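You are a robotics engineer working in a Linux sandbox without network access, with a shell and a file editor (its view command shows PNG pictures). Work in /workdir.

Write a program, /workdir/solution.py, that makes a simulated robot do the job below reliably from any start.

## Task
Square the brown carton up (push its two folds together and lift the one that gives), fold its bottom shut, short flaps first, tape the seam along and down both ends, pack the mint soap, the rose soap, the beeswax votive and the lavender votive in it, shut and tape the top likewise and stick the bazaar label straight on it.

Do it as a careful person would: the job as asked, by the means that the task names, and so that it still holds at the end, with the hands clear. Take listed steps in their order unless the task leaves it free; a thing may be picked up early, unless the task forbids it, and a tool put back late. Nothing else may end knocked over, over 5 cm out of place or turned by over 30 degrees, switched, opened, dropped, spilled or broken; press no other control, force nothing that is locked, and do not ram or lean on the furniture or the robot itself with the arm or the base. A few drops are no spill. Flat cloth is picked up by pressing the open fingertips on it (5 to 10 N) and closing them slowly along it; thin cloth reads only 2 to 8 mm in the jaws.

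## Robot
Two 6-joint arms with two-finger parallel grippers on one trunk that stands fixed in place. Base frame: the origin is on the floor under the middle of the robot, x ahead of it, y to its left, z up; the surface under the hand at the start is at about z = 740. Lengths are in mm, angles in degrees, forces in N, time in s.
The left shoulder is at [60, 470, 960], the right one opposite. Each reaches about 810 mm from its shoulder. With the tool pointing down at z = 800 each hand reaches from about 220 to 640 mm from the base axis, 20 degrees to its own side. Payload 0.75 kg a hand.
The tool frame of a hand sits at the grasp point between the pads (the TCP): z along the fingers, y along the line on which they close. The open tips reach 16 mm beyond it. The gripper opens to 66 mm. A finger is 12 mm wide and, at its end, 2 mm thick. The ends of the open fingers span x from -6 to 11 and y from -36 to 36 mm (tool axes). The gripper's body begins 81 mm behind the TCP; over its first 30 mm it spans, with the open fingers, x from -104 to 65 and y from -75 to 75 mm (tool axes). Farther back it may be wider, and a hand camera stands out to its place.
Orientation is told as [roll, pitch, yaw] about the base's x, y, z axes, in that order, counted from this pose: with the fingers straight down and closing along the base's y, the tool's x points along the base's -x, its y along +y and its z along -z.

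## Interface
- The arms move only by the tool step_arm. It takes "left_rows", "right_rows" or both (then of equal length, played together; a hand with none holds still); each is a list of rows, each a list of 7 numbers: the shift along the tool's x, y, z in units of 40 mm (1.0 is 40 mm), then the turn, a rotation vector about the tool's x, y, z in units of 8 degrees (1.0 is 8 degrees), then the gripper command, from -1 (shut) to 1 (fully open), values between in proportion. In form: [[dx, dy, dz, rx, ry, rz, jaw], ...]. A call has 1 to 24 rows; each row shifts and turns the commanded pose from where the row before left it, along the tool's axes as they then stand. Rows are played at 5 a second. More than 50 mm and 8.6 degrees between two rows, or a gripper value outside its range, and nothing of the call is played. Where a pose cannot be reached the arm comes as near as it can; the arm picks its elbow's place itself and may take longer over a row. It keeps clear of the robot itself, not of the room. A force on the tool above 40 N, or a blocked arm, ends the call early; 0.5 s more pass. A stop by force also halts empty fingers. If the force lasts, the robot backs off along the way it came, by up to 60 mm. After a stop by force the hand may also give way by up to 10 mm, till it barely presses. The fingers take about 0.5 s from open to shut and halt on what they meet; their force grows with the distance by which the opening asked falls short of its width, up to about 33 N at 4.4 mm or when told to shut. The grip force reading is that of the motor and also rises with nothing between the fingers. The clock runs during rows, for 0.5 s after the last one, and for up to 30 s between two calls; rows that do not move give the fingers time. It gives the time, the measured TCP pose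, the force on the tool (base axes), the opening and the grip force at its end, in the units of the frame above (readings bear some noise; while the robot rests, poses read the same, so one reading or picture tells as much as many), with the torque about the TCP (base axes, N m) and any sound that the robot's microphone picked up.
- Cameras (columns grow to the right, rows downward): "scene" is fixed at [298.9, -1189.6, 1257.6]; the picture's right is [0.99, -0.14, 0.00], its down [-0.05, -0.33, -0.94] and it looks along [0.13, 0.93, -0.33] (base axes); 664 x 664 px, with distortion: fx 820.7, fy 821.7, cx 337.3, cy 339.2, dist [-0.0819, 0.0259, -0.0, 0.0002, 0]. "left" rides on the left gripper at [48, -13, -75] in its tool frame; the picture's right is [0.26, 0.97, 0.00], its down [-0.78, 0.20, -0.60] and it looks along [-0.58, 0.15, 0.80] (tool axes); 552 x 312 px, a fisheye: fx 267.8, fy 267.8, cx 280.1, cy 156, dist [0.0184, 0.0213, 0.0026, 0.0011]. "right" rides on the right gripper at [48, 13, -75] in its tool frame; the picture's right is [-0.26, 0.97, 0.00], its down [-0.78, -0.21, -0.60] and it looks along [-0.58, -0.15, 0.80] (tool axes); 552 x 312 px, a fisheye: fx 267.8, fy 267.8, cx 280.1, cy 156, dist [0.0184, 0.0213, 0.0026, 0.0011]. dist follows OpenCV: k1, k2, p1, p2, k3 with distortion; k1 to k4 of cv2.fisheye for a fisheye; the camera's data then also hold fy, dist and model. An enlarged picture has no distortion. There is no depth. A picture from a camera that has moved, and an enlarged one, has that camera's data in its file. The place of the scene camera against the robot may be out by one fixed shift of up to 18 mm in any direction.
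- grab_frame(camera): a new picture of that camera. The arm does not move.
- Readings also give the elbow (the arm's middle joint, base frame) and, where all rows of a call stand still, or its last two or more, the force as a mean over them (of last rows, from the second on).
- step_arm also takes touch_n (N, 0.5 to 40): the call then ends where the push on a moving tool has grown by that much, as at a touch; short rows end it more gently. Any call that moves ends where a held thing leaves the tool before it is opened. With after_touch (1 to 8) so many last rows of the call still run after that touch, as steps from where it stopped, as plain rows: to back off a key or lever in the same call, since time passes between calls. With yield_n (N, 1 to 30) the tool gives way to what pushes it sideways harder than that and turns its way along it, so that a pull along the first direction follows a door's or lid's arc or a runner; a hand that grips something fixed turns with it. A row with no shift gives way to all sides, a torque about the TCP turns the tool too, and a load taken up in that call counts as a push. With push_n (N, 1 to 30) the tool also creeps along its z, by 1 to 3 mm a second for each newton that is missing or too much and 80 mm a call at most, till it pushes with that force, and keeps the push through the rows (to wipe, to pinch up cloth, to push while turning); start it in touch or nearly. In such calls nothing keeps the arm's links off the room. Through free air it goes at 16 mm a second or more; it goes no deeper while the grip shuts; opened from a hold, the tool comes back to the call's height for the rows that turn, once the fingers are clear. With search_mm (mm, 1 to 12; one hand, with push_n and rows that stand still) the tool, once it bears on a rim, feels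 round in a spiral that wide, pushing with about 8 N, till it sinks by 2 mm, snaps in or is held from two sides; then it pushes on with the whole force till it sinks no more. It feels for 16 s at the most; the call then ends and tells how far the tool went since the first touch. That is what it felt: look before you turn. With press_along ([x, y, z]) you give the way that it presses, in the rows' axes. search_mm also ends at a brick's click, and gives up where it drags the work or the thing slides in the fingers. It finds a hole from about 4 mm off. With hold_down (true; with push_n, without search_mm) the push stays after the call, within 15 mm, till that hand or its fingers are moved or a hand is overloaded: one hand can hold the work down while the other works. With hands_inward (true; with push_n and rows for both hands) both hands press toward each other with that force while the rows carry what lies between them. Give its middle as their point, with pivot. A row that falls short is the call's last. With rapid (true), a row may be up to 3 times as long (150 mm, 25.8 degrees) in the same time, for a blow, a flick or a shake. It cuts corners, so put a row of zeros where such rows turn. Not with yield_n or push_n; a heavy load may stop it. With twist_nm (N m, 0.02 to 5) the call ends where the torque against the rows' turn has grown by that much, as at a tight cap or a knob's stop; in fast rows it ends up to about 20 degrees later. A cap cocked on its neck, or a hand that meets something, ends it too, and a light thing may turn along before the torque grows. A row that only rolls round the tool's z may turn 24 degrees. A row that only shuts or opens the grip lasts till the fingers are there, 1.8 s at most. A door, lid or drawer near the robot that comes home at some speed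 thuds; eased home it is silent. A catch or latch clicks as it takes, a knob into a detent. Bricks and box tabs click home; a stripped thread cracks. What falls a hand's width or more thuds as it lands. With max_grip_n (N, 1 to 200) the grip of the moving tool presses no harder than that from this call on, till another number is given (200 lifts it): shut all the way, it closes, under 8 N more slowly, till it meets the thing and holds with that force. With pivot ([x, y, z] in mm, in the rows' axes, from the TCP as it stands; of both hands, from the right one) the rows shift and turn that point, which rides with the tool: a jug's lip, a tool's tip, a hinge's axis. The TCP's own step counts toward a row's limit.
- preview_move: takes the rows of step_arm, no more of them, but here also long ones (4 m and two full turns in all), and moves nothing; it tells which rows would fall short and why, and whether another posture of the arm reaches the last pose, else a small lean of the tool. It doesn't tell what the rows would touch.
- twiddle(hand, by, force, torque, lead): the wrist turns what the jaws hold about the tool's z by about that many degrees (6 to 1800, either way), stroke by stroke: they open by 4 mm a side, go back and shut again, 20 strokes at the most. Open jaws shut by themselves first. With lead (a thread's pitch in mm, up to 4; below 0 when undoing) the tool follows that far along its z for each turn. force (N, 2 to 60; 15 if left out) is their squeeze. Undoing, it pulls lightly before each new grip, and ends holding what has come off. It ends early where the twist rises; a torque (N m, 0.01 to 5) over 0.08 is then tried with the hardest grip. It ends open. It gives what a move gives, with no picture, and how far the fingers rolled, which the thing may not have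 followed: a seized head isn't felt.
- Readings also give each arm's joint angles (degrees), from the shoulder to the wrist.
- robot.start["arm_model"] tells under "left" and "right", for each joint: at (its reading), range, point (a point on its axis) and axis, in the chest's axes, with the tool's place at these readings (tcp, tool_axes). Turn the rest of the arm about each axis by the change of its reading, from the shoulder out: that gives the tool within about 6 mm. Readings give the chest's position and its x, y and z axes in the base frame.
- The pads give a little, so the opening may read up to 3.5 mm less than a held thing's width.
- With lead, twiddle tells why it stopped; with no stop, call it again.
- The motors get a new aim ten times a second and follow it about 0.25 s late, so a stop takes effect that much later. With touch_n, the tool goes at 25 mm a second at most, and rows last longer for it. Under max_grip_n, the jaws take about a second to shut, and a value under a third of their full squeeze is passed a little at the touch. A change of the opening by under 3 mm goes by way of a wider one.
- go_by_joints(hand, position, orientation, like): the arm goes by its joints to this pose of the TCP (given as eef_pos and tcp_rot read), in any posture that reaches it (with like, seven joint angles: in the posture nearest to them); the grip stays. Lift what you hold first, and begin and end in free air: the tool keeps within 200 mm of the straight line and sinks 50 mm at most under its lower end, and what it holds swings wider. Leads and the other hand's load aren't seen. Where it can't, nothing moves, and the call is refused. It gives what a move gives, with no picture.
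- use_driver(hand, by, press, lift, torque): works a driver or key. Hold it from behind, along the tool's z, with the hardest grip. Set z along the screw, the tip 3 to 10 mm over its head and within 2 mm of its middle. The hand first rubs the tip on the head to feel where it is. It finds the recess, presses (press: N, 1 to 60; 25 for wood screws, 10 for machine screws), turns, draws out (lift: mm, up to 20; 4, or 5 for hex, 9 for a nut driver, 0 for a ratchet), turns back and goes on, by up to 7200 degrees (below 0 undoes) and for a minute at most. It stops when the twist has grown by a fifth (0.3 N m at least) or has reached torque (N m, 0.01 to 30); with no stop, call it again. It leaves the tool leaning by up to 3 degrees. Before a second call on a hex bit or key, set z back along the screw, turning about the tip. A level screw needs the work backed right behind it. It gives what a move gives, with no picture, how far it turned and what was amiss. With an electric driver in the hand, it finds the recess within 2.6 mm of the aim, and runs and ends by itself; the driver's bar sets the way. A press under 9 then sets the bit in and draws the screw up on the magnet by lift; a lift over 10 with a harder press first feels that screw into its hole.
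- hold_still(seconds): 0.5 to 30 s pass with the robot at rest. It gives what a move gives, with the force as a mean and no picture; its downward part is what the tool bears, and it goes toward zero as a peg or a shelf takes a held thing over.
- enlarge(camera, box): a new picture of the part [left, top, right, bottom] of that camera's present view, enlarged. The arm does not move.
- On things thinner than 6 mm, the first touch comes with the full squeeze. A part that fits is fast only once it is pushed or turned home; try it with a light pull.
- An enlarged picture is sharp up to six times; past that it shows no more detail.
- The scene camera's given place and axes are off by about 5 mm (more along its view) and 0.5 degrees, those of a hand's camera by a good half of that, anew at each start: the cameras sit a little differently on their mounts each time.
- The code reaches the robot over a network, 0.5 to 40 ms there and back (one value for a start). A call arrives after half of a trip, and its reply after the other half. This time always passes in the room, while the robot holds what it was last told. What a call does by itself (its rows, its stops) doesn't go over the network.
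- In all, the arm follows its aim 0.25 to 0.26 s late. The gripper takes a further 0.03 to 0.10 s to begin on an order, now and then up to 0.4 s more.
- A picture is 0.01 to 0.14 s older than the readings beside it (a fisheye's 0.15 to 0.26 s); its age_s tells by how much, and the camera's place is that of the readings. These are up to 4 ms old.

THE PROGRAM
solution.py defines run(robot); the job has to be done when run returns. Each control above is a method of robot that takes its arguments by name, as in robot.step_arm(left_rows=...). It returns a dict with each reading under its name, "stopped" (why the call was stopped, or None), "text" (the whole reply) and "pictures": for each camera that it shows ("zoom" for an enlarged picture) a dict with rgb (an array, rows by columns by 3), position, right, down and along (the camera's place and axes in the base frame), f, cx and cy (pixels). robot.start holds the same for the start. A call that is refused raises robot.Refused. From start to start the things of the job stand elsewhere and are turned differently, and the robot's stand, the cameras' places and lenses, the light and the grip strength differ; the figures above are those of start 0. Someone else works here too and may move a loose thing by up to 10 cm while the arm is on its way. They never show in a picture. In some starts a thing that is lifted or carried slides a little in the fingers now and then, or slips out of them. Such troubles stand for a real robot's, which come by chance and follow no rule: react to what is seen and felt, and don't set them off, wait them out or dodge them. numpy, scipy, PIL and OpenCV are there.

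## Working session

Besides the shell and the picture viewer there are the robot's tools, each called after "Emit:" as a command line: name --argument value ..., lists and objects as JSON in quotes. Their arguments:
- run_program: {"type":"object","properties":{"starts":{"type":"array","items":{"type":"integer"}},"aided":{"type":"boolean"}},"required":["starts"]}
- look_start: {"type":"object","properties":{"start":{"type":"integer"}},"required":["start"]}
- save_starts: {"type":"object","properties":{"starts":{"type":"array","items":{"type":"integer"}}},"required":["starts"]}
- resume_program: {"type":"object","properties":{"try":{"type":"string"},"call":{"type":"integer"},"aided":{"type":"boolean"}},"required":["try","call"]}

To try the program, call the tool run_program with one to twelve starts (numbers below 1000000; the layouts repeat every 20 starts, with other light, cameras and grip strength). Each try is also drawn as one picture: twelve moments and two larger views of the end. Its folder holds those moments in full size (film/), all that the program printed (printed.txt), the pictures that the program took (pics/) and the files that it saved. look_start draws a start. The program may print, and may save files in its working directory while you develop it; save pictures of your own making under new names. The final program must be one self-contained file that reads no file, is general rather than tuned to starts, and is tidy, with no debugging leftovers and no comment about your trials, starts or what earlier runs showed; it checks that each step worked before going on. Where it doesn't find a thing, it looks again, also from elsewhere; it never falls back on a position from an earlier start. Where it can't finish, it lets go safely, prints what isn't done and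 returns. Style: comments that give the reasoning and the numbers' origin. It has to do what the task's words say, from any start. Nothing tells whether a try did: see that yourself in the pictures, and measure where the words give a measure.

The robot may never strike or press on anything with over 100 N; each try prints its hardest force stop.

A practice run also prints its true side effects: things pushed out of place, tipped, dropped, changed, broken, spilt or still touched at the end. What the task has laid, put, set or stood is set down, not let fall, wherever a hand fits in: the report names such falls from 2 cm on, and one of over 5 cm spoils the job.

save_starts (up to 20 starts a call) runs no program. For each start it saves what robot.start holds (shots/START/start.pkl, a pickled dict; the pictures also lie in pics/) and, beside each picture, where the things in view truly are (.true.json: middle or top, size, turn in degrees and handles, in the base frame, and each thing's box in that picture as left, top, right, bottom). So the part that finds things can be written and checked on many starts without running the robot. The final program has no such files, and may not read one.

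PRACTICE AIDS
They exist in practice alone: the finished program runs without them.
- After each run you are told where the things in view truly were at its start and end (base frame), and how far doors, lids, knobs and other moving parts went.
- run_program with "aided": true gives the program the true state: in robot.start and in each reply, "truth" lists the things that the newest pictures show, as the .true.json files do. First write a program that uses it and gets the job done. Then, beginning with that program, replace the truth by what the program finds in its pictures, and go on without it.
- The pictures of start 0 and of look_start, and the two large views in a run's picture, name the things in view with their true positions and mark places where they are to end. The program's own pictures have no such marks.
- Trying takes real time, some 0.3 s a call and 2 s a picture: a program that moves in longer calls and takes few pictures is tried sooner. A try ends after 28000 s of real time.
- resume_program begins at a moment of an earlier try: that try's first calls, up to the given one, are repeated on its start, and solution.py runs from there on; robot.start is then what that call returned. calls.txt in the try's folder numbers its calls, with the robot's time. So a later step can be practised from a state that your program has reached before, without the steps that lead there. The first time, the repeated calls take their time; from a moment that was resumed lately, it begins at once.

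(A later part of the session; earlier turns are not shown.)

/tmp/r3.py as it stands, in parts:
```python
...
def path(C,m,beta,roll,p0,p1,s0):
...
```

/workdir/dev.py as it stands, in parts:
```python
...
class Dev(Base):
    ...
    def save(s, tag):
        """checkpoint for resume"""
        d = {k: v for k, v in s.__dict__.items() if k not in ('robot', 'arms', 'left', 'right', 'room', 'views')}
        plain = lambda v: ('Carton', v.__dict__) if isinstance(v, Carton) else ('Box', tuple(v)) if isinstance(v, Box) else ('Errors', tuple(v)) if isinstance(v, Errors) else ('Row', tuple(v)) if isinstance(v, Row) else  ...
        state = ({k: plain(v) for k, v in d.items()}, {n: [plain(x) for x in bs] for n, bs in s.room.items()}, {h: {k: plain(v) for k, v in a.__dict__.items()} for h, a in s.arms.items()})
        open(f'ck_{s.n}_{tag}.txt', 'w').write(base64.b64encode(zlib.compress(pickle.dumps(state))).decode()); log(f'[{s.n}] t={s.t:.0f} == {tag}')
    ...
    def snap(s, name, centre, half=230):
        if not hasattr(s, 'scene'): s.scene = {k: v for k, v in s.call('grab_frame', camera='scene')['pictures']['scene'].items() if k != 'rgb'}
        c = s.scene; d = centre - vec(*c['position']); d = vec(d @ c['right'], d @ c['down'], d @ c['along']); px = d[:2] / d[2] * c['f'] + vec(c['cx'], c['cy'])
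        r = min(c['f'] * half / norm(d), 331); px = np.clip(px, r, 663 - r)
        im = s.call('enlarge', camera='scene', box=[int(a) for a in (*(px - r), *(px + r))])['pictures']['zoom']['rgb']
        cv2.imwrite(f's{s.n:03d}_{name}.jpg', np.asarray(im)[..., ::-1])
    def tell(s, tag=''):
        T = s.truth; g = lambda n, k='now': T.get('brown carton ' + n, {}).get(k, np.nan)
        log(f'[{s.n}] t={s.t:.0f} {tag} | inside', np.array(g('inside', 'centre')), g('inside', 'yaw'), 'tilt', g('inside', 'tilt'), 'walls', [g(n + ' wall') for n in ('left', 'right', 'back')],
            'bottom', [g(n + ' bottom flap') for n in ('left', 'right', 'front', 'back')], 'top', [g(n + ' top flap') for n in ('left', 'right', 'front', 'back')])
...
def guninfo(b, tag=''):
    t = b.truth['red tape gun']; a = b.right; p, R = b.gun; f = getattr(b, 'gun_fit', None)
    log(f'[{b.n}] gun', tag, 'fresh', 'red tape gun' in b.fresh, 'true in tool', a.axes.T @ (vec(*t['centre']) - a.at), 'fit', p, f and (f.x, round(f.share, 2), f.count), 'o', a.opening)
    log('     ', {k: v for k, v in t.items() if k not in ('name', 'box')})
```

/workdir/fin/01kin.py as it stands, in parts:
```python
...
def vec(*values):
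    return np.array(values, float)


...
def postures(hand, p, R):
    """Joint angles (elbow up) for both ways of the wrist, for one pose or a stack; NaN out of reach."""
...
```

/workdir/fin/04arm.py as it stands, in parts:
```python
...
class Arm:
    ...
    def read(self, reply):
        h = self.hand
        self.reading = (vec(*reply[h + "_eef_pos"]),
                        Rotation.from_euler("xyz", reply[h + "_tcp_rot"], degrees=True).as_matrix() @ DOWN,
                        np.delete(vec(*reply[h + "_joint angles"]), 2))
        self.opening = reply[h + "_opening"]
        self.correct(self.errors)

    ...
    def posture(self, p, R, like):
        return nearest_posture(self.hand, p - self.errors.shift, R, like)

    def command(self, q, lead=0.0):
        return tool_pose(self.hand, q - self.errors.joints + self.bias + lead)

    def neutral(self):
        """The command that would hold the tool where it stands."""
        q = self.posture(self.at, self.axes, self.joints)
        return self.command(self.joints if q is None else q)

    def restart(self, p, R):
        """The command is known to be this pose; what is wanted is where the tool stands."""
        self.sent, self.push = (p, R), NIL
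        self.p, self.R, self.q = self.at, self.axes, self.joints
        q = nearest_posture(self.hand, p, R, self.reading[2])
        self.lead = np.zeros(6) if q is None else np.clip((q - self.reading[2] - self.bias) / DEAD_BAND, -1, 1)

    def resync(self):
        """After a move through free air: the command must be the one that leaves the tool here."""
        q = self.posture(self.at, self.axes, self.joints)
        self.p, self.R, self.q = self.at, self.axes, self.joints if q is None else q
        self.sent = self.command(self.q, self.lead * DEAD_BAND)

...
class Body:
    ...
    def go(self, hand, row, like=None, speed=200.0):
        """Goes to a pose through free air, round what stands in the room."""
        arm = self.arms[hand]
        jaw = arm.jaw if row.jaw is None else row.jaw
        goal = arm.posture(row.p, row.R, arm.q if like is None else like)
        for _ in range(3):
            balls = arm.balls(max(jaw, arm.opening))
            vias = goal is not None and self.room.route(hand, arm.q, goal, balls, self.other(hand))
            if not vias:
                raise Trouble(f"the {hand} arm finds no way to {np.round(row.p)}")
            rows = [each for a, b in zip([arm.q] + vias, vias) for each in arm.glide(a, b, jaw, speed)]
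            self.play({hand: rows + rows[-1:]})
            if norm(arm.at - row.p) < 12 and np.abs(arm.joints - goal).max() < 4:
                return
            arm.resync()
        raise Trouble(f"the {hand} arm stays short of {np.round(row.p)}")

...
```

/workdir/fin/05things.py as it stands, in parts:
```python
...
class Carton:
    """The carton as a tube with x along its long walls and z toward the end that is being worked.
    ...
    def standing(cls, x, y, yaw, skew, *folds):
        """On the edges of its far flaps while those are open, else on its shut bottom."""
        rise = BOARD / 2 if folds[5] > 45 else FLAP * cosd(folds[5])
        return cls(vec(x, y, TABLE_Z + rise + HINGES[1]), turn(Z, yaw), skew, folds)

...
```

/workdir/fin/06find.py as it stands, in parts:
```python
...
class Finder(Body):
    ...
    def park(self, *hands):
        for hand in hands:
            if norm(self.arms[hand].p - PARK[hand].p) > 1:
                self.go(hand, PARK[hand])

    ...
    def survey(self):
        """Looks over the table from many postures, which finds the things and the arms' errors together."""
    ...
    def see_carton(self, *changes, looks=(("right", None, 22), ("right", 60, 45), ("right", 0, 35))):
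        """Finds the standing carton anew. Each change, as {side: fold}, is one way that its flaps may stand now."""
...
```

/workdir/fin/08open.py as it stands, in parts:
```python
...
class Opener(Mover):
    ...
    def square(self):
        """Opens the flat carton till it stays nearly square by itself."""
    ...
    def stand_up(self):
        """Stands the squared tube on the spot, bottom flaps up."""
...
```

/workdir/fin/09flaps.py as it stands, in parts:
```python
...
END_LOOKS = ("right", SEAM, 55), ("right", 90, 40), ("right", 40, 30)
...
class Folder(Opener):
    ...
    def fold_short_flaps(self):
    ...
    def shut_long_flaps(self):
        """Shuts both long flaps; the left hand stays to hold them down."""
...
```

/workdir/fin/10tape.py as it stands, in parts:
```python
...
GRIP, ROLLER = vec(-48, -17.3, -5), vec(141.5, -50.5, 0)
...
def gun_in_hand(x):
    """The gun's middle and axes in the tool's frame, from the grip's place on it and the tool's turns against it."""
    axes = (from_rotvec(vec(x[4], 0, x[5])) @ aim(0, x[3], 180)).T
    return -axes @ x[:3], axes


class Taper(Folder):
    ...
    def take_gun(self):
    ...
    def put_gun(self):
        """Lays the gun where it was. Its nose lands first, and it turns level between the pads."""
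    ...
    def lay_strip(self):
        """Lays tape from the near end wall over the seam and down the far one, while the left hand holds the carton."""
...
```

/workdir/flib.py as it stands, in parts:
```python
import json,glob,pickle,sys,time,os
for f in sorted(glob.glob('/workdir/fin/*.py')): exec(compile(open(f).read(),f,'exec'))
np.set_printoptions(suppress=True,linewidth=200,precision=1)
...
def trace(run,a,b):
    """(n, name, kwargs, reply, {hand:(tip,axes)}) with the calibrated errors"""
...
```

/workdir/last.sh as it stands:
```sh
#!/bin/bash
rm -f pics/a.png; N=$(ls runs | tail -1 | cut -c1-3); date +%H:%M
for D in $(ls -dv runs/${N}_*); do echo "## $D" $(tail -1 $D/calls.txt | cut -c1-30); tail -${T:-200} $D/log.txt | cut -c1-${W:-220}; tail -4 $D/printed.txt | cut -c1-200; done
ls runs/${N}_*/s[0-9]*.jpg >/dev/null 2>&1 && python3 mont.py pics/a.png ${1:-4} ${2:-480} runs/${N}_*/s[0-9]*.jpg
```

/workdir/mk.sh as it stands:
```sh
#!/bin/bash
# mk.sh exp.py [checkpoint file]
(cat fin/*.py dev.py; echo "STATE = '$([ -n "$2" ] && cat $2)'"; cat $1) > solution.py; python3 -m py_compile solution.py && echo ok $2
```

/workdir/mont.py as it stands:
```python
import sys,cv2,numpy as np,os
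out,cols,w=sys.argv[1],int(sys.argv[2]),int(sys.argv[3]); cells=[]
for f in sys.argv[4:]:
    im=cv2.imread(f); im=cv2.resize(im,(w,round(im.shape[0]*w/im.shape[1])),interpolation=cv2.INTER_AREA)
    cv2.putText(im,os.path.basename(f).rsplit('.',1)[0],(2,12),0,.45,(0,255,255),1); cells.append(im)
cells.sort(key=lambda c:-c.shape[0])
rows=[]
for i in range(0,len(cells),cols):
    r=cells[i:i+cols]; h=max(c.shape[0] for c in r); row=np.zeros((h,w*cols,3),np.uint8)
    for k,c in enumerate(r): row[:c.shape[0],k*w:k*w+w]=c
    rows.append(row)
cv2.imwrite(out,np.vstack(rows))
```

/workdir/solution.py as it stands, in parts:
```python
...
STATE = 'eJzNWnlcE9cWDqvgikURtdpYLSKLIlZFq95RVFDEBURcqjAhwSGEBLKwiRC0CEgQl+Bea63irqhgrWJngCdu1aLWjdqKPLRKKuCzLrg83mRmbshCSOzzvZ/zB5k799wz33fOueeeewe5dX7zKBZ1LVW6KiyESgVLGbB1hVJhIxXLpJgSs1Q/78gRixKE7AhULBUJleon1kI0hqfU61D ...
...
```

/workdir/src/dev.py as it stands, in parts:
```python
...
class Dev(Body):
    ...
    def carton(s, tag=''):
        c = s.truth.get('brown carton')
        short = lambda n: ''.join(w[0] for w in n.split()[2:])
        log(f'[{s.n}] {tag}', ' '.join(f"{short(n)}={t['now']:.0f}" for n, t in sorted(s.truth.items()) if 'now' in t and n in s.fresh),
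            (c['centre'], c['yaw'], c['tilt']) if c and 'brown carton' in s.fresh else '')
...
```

```bash
cd /workdir && cat > ed.py <<'E'
def sub(f,a,b,n=1):
    import glob
    f=glob.glob(f'/workdir/fin/{f}*.py')[0] if f[0].isdigit() else '/workdir/'+f
    s=open(f).read(); assert s.count(a)==n,(f,a,s.count(a)); open(f,'w').write(s.replace(a,b))
def between(f,a,b,new):
    import glob
    f=glob.glob(f'/workdir/fin/{f}*.py')[0] if f[0].isdigit() else '/workdir/'+f
    s=open(f).read(); assert s.count(a)==1,(f,a,s.count(a)); i=s.index(a); j=s.index(b,i+1) if b else len(s); open(f,'w').write(s[:i]+new+s[j:])
E
python3 - <<'E'
from ed import *
between('04','    def neutral(self):','    def restart','''    def present(self):
        """The posture that puts the tool where it stands; near the wrist's dead point, the joints as read."""
        found = postures(self.hand, self.at - self.errors.shift, self.axes)
        return next((q for q in found if np.abs(q - self.joints).max() < 10), self.joints)

    def neutral(self):
        """The command that would hold the tool where it stands."""
        return self.command(self.present())

''')
sub('04','''        q = self.posture(self.at, self.axes, self.joints)
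        self.p, self.R, self.q = self.at, self.axes, self.joints if q is None else q
''','''        self.p, self.R, self.q = self.at, self.axes, self.present()
''')
sub('04','''        goal = arm.posture(row.p, row.R, arm.q if like is None else like)
''','''        if np.abs(arm.joints - arm.q).max() > 20:      # the wrist has gone the other way round its dead point
            arm.resync()
        goal = arm.posture(row.p, row.R, arm.q if like is None else like)
''')
E
cat > exp.py <<'E'
@guarded
def run(b):
    STATE or b.survey(); b.stage='square'
    b.square(); b.tell('squared'); b.save('lying'); b.stage='stand'
    b.stand_up(); b.tell('stands'); b.save('stands'); b.stage='short'
    b.fold_short_flaps(); b.tell('short'); b.save('short'); b.stage='long'
    b.shut_long_flaps(); b.tell('shut'); b.snap('long',b.carton.p+Z*30,200); b.save('shut'); b.stage='gun'
    b.take_gun(); guninfo(b); del b.gun_fit; b.save('gun'); b.stage='tape'
    b.lay_strip(); guninfo(b); del b.gun_fit; b.snap('taped',b.carton.p+Z*30,200); b.save('taped'); b.stage='put'
    b.put_gun(); b.park('left'); b.see_carton(looks=END_LOOKS); b.tell('taped'); b.park('right'); b.see_carton(looks=(('left',-47,55),('left',-60,40))); b.save('put')
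E
./mk.sh exp.py
```

```text
ok
```

Emit:
run_program --starts '[1,2,5]' --aided true

```text
start 1: the program ran to its end; ended at 561 s after 250 calls; force stops 0; side effects: none; picture: runs/072_start1/film.png
truly, at the start (base frame, mm): brown carton middle [381.0, -147.0, 742.0], turned -97.0 degrees; mint soap middle [339.0, 46.0, 753.0], turned 58.0 degrees; brown carton inside top [337.0, -141.0, 818.0], turned -97.0 degrees; rose soap middle [600.0, -125.0, 753.0], turned 38.0 degrees; beeswax votive middle [461.0, 15.0, 758.0], turned 168.0 degrees; lavender votive middle [427.0, 91.0, 758.0], turned 20.0 degrees; bazaar label middle [571.0, 117.0, 815.0], turned -86.0 degrees; brown carton left wall middle [385.0, -112.0, 748.0], turned to 2.0 degrees (shut 90.0, open 0.0); brown carton back wall middle [363.0, -296.0, 751.0], turned to 178.0 degrees (shut 90.0, open 0.0); brown carton front bottom flap middle [293.0, -136.0, 742.0], turned to 0.0 degrees (shut 90.0, open 0.0); brown carton left bottom flap middle [301.0, -102.0, 748.0], turned to 0.0 degrees (shut 90.0, open 0.0); brown carton front top flap middle [469.0, -158.0, 742.0], turned to 0.0 degrees (shut 90.0, open 0.0); brown carton left top flap middle [470.0, -122.0, 748.0], turned to 0.0 degrees (shut 90.0, open 0.0); brown carton back bottom flap middle [274.0, -285.0, 751.0], turned to 0.0 degrees (shut 90.0, open 0.0); brown carton back top flap middle [451.0, -307.0, 751.0], turned to 0.0 degrees (shut 90.0, open 0.0); label feeder middle [597.0, 119.0, 777.0], turned -86.0 degrees
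truly, at the end (base frame, mm): brown carton middle [283.0, -53.0, 866.0], turned -35.0 degrees; mint soap middle [371.0, 102.0, 753.0], turned 55.0 degrees; brown carton inside top [328.0, 10.0, 911.0], turned -35.0 degrees; rose soap middle [600.0, -125.0, 753.0], turned 38.0 degrees; beeswax votive middle [467.0, 35.0, 758.0], turned 167.0 degrees; lavender votive middle [292.0, 156.0, 758.0], turned -12.0 degrees; bazaar label middle [571.0, 117.0, 815.0], turned -86.0 degrees; brown carton back bottom flap middle [363.0, 47.0, 945.0], turned to 42.1 degrees (shut 90.0, open 0.0); brown carton left bottom flap middle [269.0, 49.0, 911.0], turned to 92.6 degrees (shut 90.0, open 0.0); brown carton left wall middle [239.0, 73.0, 866.0], turned to 87.4 degrees (shut 90.0, open 0.0); brown carton back wall middle [377.0, 68.0, 866.0], turned to 92.6 degrees (shut 90.0, open 0.0); brown carton front bottom flap middle [301.0, -28.0, 940.0], turned to 53.1 degrees (shut 90.0, open 0.0); brown carton right bottom flap middle [391.0, -34.0, 912.0], turned to 91.7 degrees (shut 90.0, open 0.0); brown carton right wall middle [421.0, -57.0, 866.0], turned to 87.4 degrees (shut 90.0, open 0.0); brown carton left top flap middle [240.0, 72.0, 782.0], turned to 1.1 degrees (shut 90.0, open 0.0); brown carton back top flap middle [377.0, 68.0, 778.0], turned to 1.4 degrees (shut 90.0, open 0.0)
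truly, parts that move: brown carton left wall turns from 90 (shut) to 0 (open) degrees: 2 at the start, 2 to 126.3 on the way, 87.4 at the end; brown carton back wall turns from 90 (shut) to 0 (open) degrees: 178 at the start, 53.7 to 178 on the way, 92.6 at the end; brown carton front bottom flap turns from 90 (shut) to 0 (open) degrees: 0 at the start, -2 to 90.5 on the way, 53.1 at the end; brown carton left bottom flap turns from 90 (shut) to 0 (open) degrees: 0 at the start, 0 to 172 on the way, 92.6 at the end; brown carton front top flap turns from 90 (shut) to 0 (open) degrees: 0 at the start, -1.4 to 8.2 on the way, 0.8 at the end; brown carton left top flap turns from 90 (shut) to 0 (open) degrees: 0 at the start, 0 to 1.1 on the way, 1.1 at the end; brown carton back bottom flap turns from 90 (shut) to 0 (open) degrees: 0 at the start, -7.7 to 90.4 on the way, 42.1 at the end; brown carton back top flap turns from 90 (shut) to 0 (open) degrees: 0 at the start, 0 to 5.5 on the way, 1.4 at the end

start 2: the program ran to its end; ended at 589 s after 270 calls; force stops 0; side effects: none; picture: runs/072_start2/film.png
truly, at the start (base frame, mm): mint soap middle [350.0, 62.0, 753.0], turned 69.0 degrees; brown carton inside top [445.0, -126.0, 818.0], turned -109.0 degrees; rose soap middle [384.0, 198.0, 753.0], turned 153.0 degrees; beeswax votive middle [492.0, 93.0, 758.0], turned -67.0 degrees; lavender votive middle [605.0, 75.0, 758.0], turned 20.0 degrees; bazaar label middle [592.0, 201.0, 815.0], turned -86.0 degrees; brown carton front bottom flap middle [403.0, -112.0, 742.0], turned to 0.0 degrees (shut 90.0, open 0.0); brown carton left bottom flap middle [418.0, -80.0, 748.0], turned to 0.0 degrees (shut 90.0, open 0.0);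 brown carton back bottom flap middle [355.0, -254.0, 751.0], turned to 0.0 degrees (shut 90.0, open 0.0); brown carton left wall middle [498.0, -107.0, 748.0], turned to 2.0 degrees (shut 90.0, open 0.0); brown carton right bottom flap middle [347.0, -288.0, 744.0], turned to -0.0 degrees (shut 90.0, open 0.0); brown carton back wall middle [439.0, -282.0, 751.0], turned to 178.0 degrees (shut 90.0, open 0.0); brown carton right wall middle [428.0, -316.0, 744.0], turned to 2.0 degrees (shut 90.0, open 0.0); brown carton left top flap middle [579.0, -134.0, 748.0], turned to 0.0 degrees (shut 90.0, open 0.0); brown carton front top flap middle [571.0, -169.0, 742.0], turned to 0.0 degrees (shut 90.0, open 0.0); brown carton back top flap middle [523.0, -311.0, 751.0], turned to 0.0 degrees (shut 90.0, open 0.0)
truly, at the end (base frame, mm): brown carton middle [287.0, -89.0, 866.0], turned -29.0 degrees; mint soap middle [358.0, 77.0, 753.0], turned 59.0 degrees; brown carton inside top [325.0, -22.0, 911.0], turned -29.0 degrees; rose soap middle [384.0, 198.0, 753.0], turned 153.0 degrees; beeswax votive middle [458.0, 140.0, 758.0], turned -60.0 degrees; lavender votive middle [605.0, 75.0, 758.0], turned 20.0 degrees; bazaar label middle [592.0, 201.0, 815.0], turned -86.0 degrees; brown carton front bottom flap middle [302.0, -63.0, 940.0], turned to 53.1 degrees (shut 90.0, open 0.0); brown carton back bottom flap middle [349.0, 17.0, 940.0], turned to 52.9 degrees (shut 90.0, open 0.0); brown carton right bottom flap middle [390.0, -58.0, 915.0], turned to 87.8 degrees (shut 90.0, open 0.0); brown carton back wall middle [364.0, 44.0, 866.0], turned to 90.9 degrees (shut 90.0, open 0.0); brown carton left bottom flap middle [261.0, 13.0, 914.0], turned to 88.3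 degrees (shut 90.0, open 0.0); brown carton left wall middle [228.0, 32.0, 866.0], turned to 89.1 degrees (shut 90.0, open 0.0); brown carton right wall middle [423.0, -77.0, 866.0], turned to 89.1 degrees (shut 90.0, open 0.0); brown carton back top flap middle [364.0, 44.0, 778.0], turned to -0.2 degrees (shut 90.0, open 0.0); brown carton left top flap middle [228.0, 32.0, 782.0], turned to 0.2 degrees (shut 90.0, open 0.0)
truly, parts that move: brown carton front bottom flap turns from 90 (shut) to 0 (open) degrees: 0 at the start, -1.6 to 90.4 on the way, 53.1 at the end; brown carton left bottom flap turns from 90 (shut) to 0 (open) degrees: 0 at the start, -0.4 to 169.2 on the way, 88.3 at the end; brown carton back bottom flap turns from 90 (shut) to 0 (open) degrees: 0 at the start, -2.5 to 90.3 on the way, 52.9 at the end; brown carton left wall turns from 90 (shut) to 0 (open) degrees: 2 at the start, 2 to 128.1 on the way, 89.1 at the end; brown carton right bottom flap turns from 90 (shut) to 0 (open) degrees: -0 at the start, -0.2 to 167.5 on the way, 87.8 at the end; brown carton back wall turns from 90 (shut) to 0 (open) degrees: 178 at the start, 51.9 to 178 on the way, 90.9 at the end; brown carton right wall turns from 90 (shut) to 0 (open) degrees: 2 at the start, 2 to 128.1 on the way, 89.1 at the end; brown carton left top flap turns from 90 (shut) to 0 (open) degrees: 0 at the start, 0 to 0.2 on the way, 0.2 at the end

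start 5: the program ran to its end; ended at 402 s after 171 calls; force stops 0; side effects: none; picture: runs/072_start5/film.png
truly, at the start (base frame, mm): brown carton middle [430.0, -169.0, 742.0], turned -91.0 degrees; mint soap middle [305.0, 54.0, 753.0], turned 81.0 degrees; brown carton inside top [386.0, -168.0, 818.0], turned -91.0 degrees; rose soap middle [446.0, 185.0, 753.0], turned 91.0 degrees; beeswax votive middle [422.0, 37.0, 758.0], turned -78.0 degrees; lavender votive middle [557.0, -18.0, 758.0], turned 31.0 degrees; bazaar label middle [574.0, 112.0, 815.0], turned -99.0 degrees; brown carton left bottom flap middle [346.0, -132.0, 748.0], turned to 0.0 degrees (shut 90.0, open 0.0); brown carton front bottom flap middle [341.0, -167.0, 742.0], turned to 0.0 degrees (shut 90.0, open 0.0); brown carton left wall middle [431.0, -134.0, 748.0], turned to 2.0 degrees (shut 90.0, open 0.0); brown carton back bottom flap middle [338.0, -317.0, 751.0], turned to 0.0 degrees (shut 90.0, open 0.0); brown carton left top flap middle [516.0, -136.0, 748.0], turned to 0.0 degrees (shut 90.0, open 0.0); brown carton back wall middle [426.0, -319.0, 751.0], turned to 178.0 degrees (shut 90.0, open 0.0); brown carton front top flap middle [519.0, -172.0, 742.0], turned to 0.0 degrees (shut 90.0, open 0.0); label feeder middle [599.0, 108.0, 777.0], turned -99.0 degrees; brown carton right bottom flap middle [341.0, -352.0, 744.0], turned to -0.0 degrees (shut 90.0, open 0.0)
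truly, at the end (base frame, mm): brown carton middle [417.0, -117.0, 863.0], turned -21.0 degrees; mint soap middle [305.0, 54.0, 753.0], turned 81.0 degrees; brown carton inside top [440.0, -57.0, 924.0], turned -21.0 degrees; beeswax votive middle [287.0, 159.0, 758.0], turned -111.0 degrees; bazaar label middle [574.0, 112.0, 815.0], turned -99.0 degrees; brown carton front bottom flap middle [409.0, -136.0, 949.0], turned to 1.2 degrees (shut 90.0, open 0.0); brown carton left bottom flap middle [353.0, -33.0, 959.0], turned to 28.3 degrees (shut 90.0, open 0.0); brown carton front top flap middle [425.0, -96.0, 777.0], turned to 1.5 degrees (shut 90.0, open 0.0); brown carton right bottom flap middle [512.0, -85.0, 929.0], turned to 87.4 degrees (shut 90.0, open 0.0); brown carton left wall middle [343.0, -7.0, 881.0], turned to 87.4 degrees (shut 90.0, open 0.0); brown carton back bottom flap middle [469.0, -1.0, 985.0], turned to 1.4 degrees (shut 90.0, open 0.0); brown carton right wall middle [551.0, -89.0, 881.0], turned to 87.4 degrees (shut 90.0, open 0.0); brown carton left top flap middle [351.0, 11.0, 799.0], turned to 1.2 degrees (shut 90.0, open 0.0); brown carton back wall middle [477.0, 20.0, 899.0], turned to 92.6 degrees (shut 90.0, open 0.0); brown carton right top flap middle [559.0, -71.0, 799.0], turned to -0.0 degrees (shut 90.0, open 0.0); red tape gun middle [540.0, -500.0, 769.0], turned 11.0 degrees
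truly, parts that move: brown carton left bottom flap turns from 90 (shut) to 0 (open) degrees: 0 at the start, -0.6 to 55.1 on the way, 28.3 at the end; brown carton front bottom flap turns from 90 (shut) to 0 (open) degrees: 0 at the start, -6.8 to 4.2 on the way, 1.2 at the end; brown carton left wall turns from 90 (shut) to 0 (open) degrees: 2 at the start, 2 to 126.7 on the way, 87.4 at the end; brown carton back bottom flap turns from 90 (shut) to 0 (open) degrees: 0 at the start, -2.3 to 2.2 on the way, 1.4 at the end; brown carton left top flap turns from 90 (shut) to 0 (open) degrees: 0 at the start, 0 to 1.4 on the way, 1.2 at the end; brown carton back wall turns from 90 (shut) to 0 (open) degrees: 178 at the start, 53.3 to 178 on the way, 92.6 at the end; brown carton front top flap turns from 90 (shut) to 0 (open) degrees: 0 at the start, -1.9 to 1.5 on the way, 1.5 at the end; brown carton right bottom flap turns from 90 (shut) to 0 (open) degrees: -0 at the start, -0 to 167.4 on the way, 87.4 at the end
```

```bash
cd /workdir && W=200 ./last.sh 3 500
```

```text
23:35
## runs/072_start1 250 561.4 s enlarge
   [44] left grip the lavender votive: gap 25 worth 11 az -89 lean 28
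   [52] left set the lavender votive down: gap 29 worth 7 az -120 lean 28
   [65] left reach the left fold: gap 2 worth 1 az -97 lean 32
   [66] right reach the right fold: gap 15 worth 9 az 83 lean 27
   [88] see [401. -24. -98.  80.] 0.85 175
[88] t=193 squared | inside nan -98.0 tilt nan walls [79.5, 79.5, 100.5] bottom [0.1, -0.0, 0.1, 0.0] top [0.0, -0.0, 0.1, 0.0]
[88] t=193 == lying
   [88] right pinch the carton's flap: gap 19 worth 12 az -8 lean 66
   [98] see [ 383. -195.  133.   79.   -1.    4.    0.   -3.] 0.86 201
[98] t=214 stands | inside nan -47.0 tilt nan walls [78.8, 78.8, 101.2] bottom [0.1, -0.0, 0.0, -1.4] top [0.0, -0.0, 1.5, 0.1]
[98] t=214 == stands
   [98] right pinch a short flap: gap 23 worth 16 az -143 lean 10
   [108] see [ 389. -225.  127.   84.   34.    0.    0.   -4.] 0.85 181
   [108] right crease a short flap: gap 7 worth 3 az 0 lean 0
   [118] see [ 383. -221.  125.   85.  149.    3.   -1.   -5.] 0.84 161
   [118] right pinch a short flap: gap 26 worth 17 az -153 lean 10
   [129] see [ 381. -198.  122.   86.  119.   -5.   39.   -1.] 0.89 191
   [129] right crease a short flap: gap 6 worth 4 az 0 lean 0
   [134] see [ 391. -206.  121.   87.  113.   -3.   90.   -2.] 0.79 172
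[134] t=304 short | inside nan -59.0 tilt nan walls [87.4, 87.4, 92.6] bottom [93.9, 95.5, -1.4, -1.3] top [-0.0, -0.0, 0.2, 0.8]
[134] t=304 == short
   [135] left shift the carton: gap 47 worth 36 az -59 lean 72
   [137] right shift the carton: gap 64 worth 39 az 100 lean 60
   [145] see [ 400. -198.  132.   87.  108.   -2.   88.   -3.] 0.84 188
   [146] left back the carton: gap 33 worth 12 az -88 lean 70
   [151] right shut the near long flap: gap -56 worth -175 az 22 lean 40
   [157] see [ 408. -188.  131.   89.   90.   90.   89.   -0.] 0.91 174
   [157] left shut the far long flap: gap 32 worth 17 az -84 lean 55
   [174] see [ 406. -190.  131.   88.   90.   84.   93.   90.] 0.9 122
[174] t=398 shut | inside nan -48.0 tilt nan walls [87.4, 87.4, 92.6] bottom [96.0, 91.7, 90.5, 90.4] top [-0.0, -0.0, 8.1, 0.6]
[176] t=398 == shut
   [180] right grip the tape gun: gap 27 worth 13 az 14 lean 42
[191] gun  fresh True true in tool [ 38.  -20.2  30.9] fit [ 37.2 -18.3  24.8] (array([-43.7, -18.5,  -9.1,  44.8,   1.3,   0.5]), np.float64(0.71), 62) o 21.6
      {'centre': [460.0, -497.0, 841.0], 'size': [307.0, 125.0, 58.0], 'yaw': 15.0, 'tilt': 1, 'foot_top_z': [808.0, 873.0], 'handles': [[374.0, -538.0, 843.0]]}
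[191] t=428 == gun
   [191] right run the tape gun over the carton: gap 71 worth 19 az 54 lean 47
[223] gun  fresh True true in tool [ 31.7 -19.   35.4] fit [ 34.8 -17.5  26.6] (array([-43.5, -17.3,  -5.9,  44.9,   0.5,  -0.1]), np.float64(0.67), 65) o 22.0
      {'centre': [285.0, -42.0, 1108.0], 'size': [307.0, 125.0, 58.0], 'yaw': -40.0, 'tilt': 94, 'foot_top_z': [948.0, 1268.0], 'handles': [[230.0, 7.0, 1169.0]]}
[224] t=487 == taped
   [224] right lay the tape gun down: gap -17 worth -59 az 15 lean 42
   [245] see [ 463. -108.  144.   87.   90.   83.   93.   90.] 0.11 18
   [247] see [437. -86. 145.  87.  90.  84.  93.  89.] 0.15 36
   [249] see [437. -90. 141.  85.  90.  84.  93.  89.] 0.15 34
[249] TROUBLE put the carton is not seen standing
## runs/072_start2 270 589.4 s enlarge
   [44] left grip the beeswax votive: gap 13 worth 11 az -87 lean 28
   [52] left set the beeswax votive down: gap 24 worth -1 az -80 lean 28
   [66] left reach the left fold: gap 2 worth -8 az -78 lean 37
   [70] right reach the right fold: gap 15 worth 11 az 72 lean 32
   [91] see [ 527.  -15. -109.   80.] 0.87 139
[91] t=196 squared | inside nan -109.0 tilt nan walls [80.3, 80.3, 99.7] bottom [0.0, -0.0, 0.1, 0.0] top [0.0, -0.0, 0.1, 0.0]
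[91] t=196 == lying
   [91] right pinch the carton's flap: gap 52 worth 14 az -19 lean 66
   [102] see [ 386. -197.  133.   80.   -1.   -0.    1.   -4.] 0.84 209
[102] t=218 stands | inside nan -48.0 tilt nan walls [80.1, 80.1, 99.9] bottom [0.0, -0.0, 0.0, -1.4] top [0.0, -0.0, 1.1, 0.1]
[102] t=218 == stands
   [102] right pinch a short flap: gap 24 worth 16 az -140 lean 10
   [111] see [ 387. -219.  126.   85.   24.   -2.   -0.   -3.] 0.87 200
   [111] right pinch a short flap: gap 20 worth 17 az 144 lean 25
   [120] see [ 388. -224.  123.   86.   44.   -2.   -0.   -3.] 0.91 248
   [120] right crease a short flap: gap 6 worth 2 az 0 lean 0
   [129] see [ 381. -212.  120.   88.  123.   -3.   -1.   -3.] 0.86 155
   [129] right pinch a short flap: gap 19 worth 18 az 118 lean 1
   [137] see [ 380. -200.  119.   87.   95.   -2.   39.   -2.] 0.91 239
   [137] right crease a short flap: gap 6 worth 3 az 0 lean 0
   [142] see [ 385. -212.  119.   87.   98.   -1.   92.   -3.] 0.78 151
[142] t=330 short | inside nan -62.0 tilt nan walls [87.4, 87.4, 92.6] bottom [90.7, 93.3, -1.4, -1.3] top [-0.0, -0.0, 0.2, 1.3]
[142] t=330 == short
   [143] left shift the carton: gap 40 worth 35 az -61 lean 72
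   [147] right shift the carton: gap 77 worth 39 az 100 lean 60
   [156] see [ 401. -196.  133.   87.   96.   -1.  100.   -3.] 0.8 161
   [157] left back the carton: gap 82 worth 12 az -87 lean 70
   [160] right shut the near long flap: gap -56 worth -177 az 23 lean 40
   [166] see [ 409. -190.  133.   88.   99.   91.   88.   -1.] 0.77 173
   [166] left shut the far long flap: gap 40 worth 17 az -92 lean 60
   [181] see [ 404. -192.  135.   87.   99.   87.   83.   90.] 0.96 108
[181] t=410 shut | inside nan -47.0 tilt nan walls [87.4, 87.4, 92.6] bottom [90.3, 90.3, 90.3, 90.3] top [-0.0, -0.0, 6.3, 0.5]
[183] t=410 == shut
   [187] right grip the tape gun: gap 27 worth -8 az 6 lean 42
[201] gun  fresh True true in tool [ 29.1 -10.5  26.5] fit [ 31.4 -18.3  23.7] (array([-38.7, -18.6,  -5.8,  44.9,   1.5,   0.7]), np.float64(0.77), 71) o 21.8
      {'centre': [601.0, -490.0, 835.0], 'size': [307.0, 125.0, 58.0], 'yaw': 5.0, 'tilt': 1, 'foot_top_z': [802.0, 868.0], 'handles': [[509.0, -515.0, 837.0]]}
[201] t=443 == gun
   [201] right run the tape gun over the carton: gap 63 worth 18 az 57 lean 46
[246] gun  fresh True true in tool [ 37.1 -22.6  29.7] fit [ 29.7 -18.4  23.7] (array([-37.8, -18.3,  -4.9,  45.6,   1. ,  -0. ]), np.float64(0.71), 55) o 21.8
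      {'centre': [271.0, -61.0, 1106.0], 'size': [307.0, 125.0, 58.0], 'yaw': -57.0, 'tilt': 86, 'foot_top_z': [945.0, 1268.0], 'handles': [[231.0, -3.0, 1170.0]]}
[247] t=516 == taped
   [247] right lay the tape gun down: gap -89 worth -296 az 6 lean 42
   [265] see [345. -73. 138.  90.  99.  87.  77.  90.] 0.25 31
   [267] see [343. -71. 138.  88.  99.  87.  74.  88.] 0.15 39
   [269] see [382. -51. 152.  87.  99.  87.  79.  89.] 0.16 44
[269] TROUBLE put the carton is not seen standing
## runs/072_start5 171 402.5 s enlarge
   [44] left grip the beeswax votive: gap 29 worth 11 az -88 lean 28
   [52] left set the beeswax votive down: gap 29 worth 5 az -120 lean 28
   [65] left reach the left fold: gap 2 worth 1 az -92 lean 32
   [69] right reach the right fold: gap 14 worth 9 az 88 lean 27
   [92] see [444. -44. -93.  79.] 0.87 153
[92] t=199 squared | inside nan -93.0 tilt nan walls [79.4, 79.4, 100.6] bottom [0.0, -0.0, 0.0, 0.0] top [1.4, -0.0, 0.1, -0.0]
[92] t=199 == lying
   [92] right pinch the carton's flap: gap 28 worth 14 az -3 lean 66
   [103] see [ 387. -199.  133.   79.   -1.    1.    1.   -3.] 0.87 181
[103] t=220 stands | inside nan -46.0 tilt nan walls [79.0, 79.0, 101.0] bottom [0.0, -0.0, 0.0, -1.4] top [1.4, -0.0, 0.9, 0.0]
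[103] t=220 == stands
   [103] right pinch a short flap: gap 22 worth 16 az -140 lean 10
   [113] see [ 402. -238.  128.   84.   28.    1.    1.   -5.] 0.88 162
   [113] right crease a short flap: gap 6 worth 3 az 0 lean 0
   [122] see [ 438. -284.  131.   84.  155.   -2.   -0.   -4.] 0.87 139
   [122] right pinch a short flap: gap 25 worth 18 az 124 lean 0
   [132] see [ 431. -259.  126.   85.  156.   -1.   37.   -2.] 0.9 188
   [132] right crease a short flap: gap 6 worth 4 az 0 lean 0
   [140] see [ 439. -262.  124.   87.  157.   -2.   92.   -1.] 0.89 186
[140] t=307 short | inside nan -56.0 tilt nan walls [87.4, 87.4, 92.6] bottom [28.2, 101.7, -1.4, -1.4] top [1.3, -0.0, -0.0, 1.3]
[140] t=307 == short
   [141] left shift the carton: gap 47 worth 26 az -56 lean 72
   [145] right shift the carton: gap 54 worth 39 az 100 lean 60
   [154] see [ 401. -196.  132.   87.  158.   -2.   92.   -2.] 0.88 196
   [155] left back the carton: gap 33 worth 12 az -88 lean 70
   [157] right shut the near long flap: gap -56 worth -177 az 22 lean 40
   [165] see [ 411. -187.  127.   92.  158.   93.   93.    1.] 0.2 45
   [169] see [ 414. -178.  126.   86.  143.   84.  101.    7.] 0.15 60
[169] TROUBLE long the carton is not seen standing
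```

```bash
cd /workdir && cat > /tmp/a1.py <<'E'
import sys; sys.path.insert(0,'/workdir')
from flib import *
run,a,b=sys.argv[1],int(sys.argv[2]),int(sys.argv[3])
c=Carton.standing(406,-190,131,88,*[0]*8); p,R=gun_in_hand(vec(-43.5,-17.3,-5.9,44.9,.5,0))
for n,name,k,r,o in trace(run,a,b):
    tip,ax=o['right']; ro=(tip-ax[:,2]*16+ax@(p+R@ROLLER)-c.top)@c.R
    T={t['name']:t for t in r.get('truth') or []}
    print(n,len(k.get('left_rows',[])),len(k.get('right_rows',[])),'roller',ro,'o',r['right_opening'],'left',(o['left'][0]-c.top)@c.R,T.get('brown carton inside',{}).get('centre'),[T.get(f'brown carton {x} bottom flap',{}).get('now') for x in('front','back')],r.get('heard'))
print(r.keys())
E
python3 /tmp/a1.py 072_start1 191 223
```

```text
192 0 24 roller [-191.2   -1.4    1.4] o 21.6 left [ 426.3 -240.8  119.7] None [53.4, 53.0] None
193 0 9 roller [-146.5    2.1   15. ] o 21.6 left [ 426.4 -240.9  119.8] None [53.4, 53.0] None
194 0 1 roller [-149.4   -3.9   20.6] o 21.6 left [ 426.4 -240.9  119.8] None [53.4, 53.0] None
195 0 1 roller [-150.    -5.1   20.9] o 21.6 left [ 426.4 -240.9  119.8] None [53.4, 53.0] None
196 0 1 roller [-149.    -4.7   20.1] o 21.6 left [ 426.4 -240.9  119.8] None [53.4, 53.0] None
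198 0 5 roller [-144.9   -0.6  -45.5] o 21.6 left [ 426.6 -240.9  119.9] None [53.4, 53.0] None
199 0 5 roller [-95.4  -3.9 -48.1] o 21.6 left [ 426.6 -240.9  119.9] None [53.3, 53.0] None
200 0 7 roller [-94.4  -3.2 -11.5] o 21.6 left [ 426.6 -240.9  120. ] None [53.3, 53.0] None
201 0 1 roller [-93.7  -4.7  -7. ] o 21.6 left [ 426.6 -240.9  120. ] None [53.3, 53.0] None
202 0 1 roller [-93.3  -1.8  -4.9] o 21.6 left [ 426.6 -240.9  120. ] None [53.3, 53.0] None
203 0 1 roller [-93.9  -2.7  -2.1] o 21.6 left [ 426.6 -240.9  120. ] None [53.3, 53.0] None
204 0 1 roller [-93.3  -3.6   0.9] o 21.6 left [ 426.6 -240.9  120.1] None [53.3, 53.0] None
205 0 1 roller [-93.8  -4.4   5.4] o 21.6 left [ 426.6 -240.9  120.1] None [53.3, 53.0] None
206 0 1 roller [-93.4  -3.7   7.2] o 21.6 left [ 426.6 -240.9  120.1] None [53.3, 53.0] None
207 0 1 roller [-93.2  -3.3   9.8] o 21.6 left [ 426.6 -240.9  120.1] None [53.3, 53.0] None
208 0 1 roller [-91.7  -3.8  14.5] o 21.6 left [ 426.6 -240.9  120.1] None [53.3, 53.0] None
209 0 1 roller [-91.1  -4.1  17.7] o 21.6 left [ 426.7 -241.   120.1] None [53.3, 53.0] None
210 0 1 roller [-91.1  -4.4  21.4] o 21.6 left [ 426.7 -241.   120.2] None [53.3, 53.0] None
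211 0 1 roller [-91.1  -4.7  24.5] o 21.6 left [ 426.7 -241.   120.2] None [53.3, 53.0] None
212 0 14 roller [-76.6   4.3  -1.6] o 21.6 left [ 426.7 -241.   120.2] None [53.3, 53.0] None
213 0 17 roller [10.3  8.8 -4.2] o 21.6 left [ 426.9 -240.9  120.3] None [53.2, 52.8] None
214 3 0 roller [10.5  8.8 -4.2] o 21.6 left [ 425.6 -240.9  151.3] None [53.2, 52.8] None
215 14 0 roller [10.4  8.6 -4.1] o 21.6 left [ -7.1 -94.6  58.5] None [53.2, 52.8] None
216 0 24 roller [70.9  3.1  5.3] o 22.1 left [ -7.6 -94.6  58.8] None [58.6, 52.8] None
217 0 3 roller [74.2  1.1  9.1] o 22.1 left [ -7.7 -94.6  58.9] None [60.2, 52.8] None
218 12 0 roller [74.9  8.   2.8] o 22.3 left [-13.8 -57.7  -6.4] None [60.1, 52.9] None
219 0 1 roller [75.6  8.7  2.2] o 22.4 left [-13.9 -58.2  -7.1] None [60.4, 52.9] None
220 0 14 roller [75.8  2.2 -6.9] o 22.8 left [-13.6 -64.6 -14.5] None [62.9, 52.9] None
221 0 10 roller [ 79.8  -4.7 -22.7] o 23.8 left [-11.7 -68.3 -24.6] None [69.0, 47.8] None
222 0 19 roller [145.    4.7  50.3] o 22.0 left [ -6.9 -42.1 -26.5] None [61.7, 47.7] None
223 9 0 roller [145.4   5.8  50.3] o 22.0 left [ -7.4 -99.1  50.1] None [53.1, 42.1] None
dict_keys(['stopped', 't', 'left_eef_pos', 'left_tcp_rot', 'left_wrist_force', 'left_torque', 'left_opening', 'left_gripper_force', 'left_joint angles', 'left_elbow', 'right_eef_pos', 'right_tcp_rot', 'right_wrist_force', 'right_torque', 'right_opening', 'right_gripper_force', 'right_joint angles', 'right_elbow', "left joints allow a turn about the tool's z of", 'chest position', 'chest axes', 'truth'])
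```

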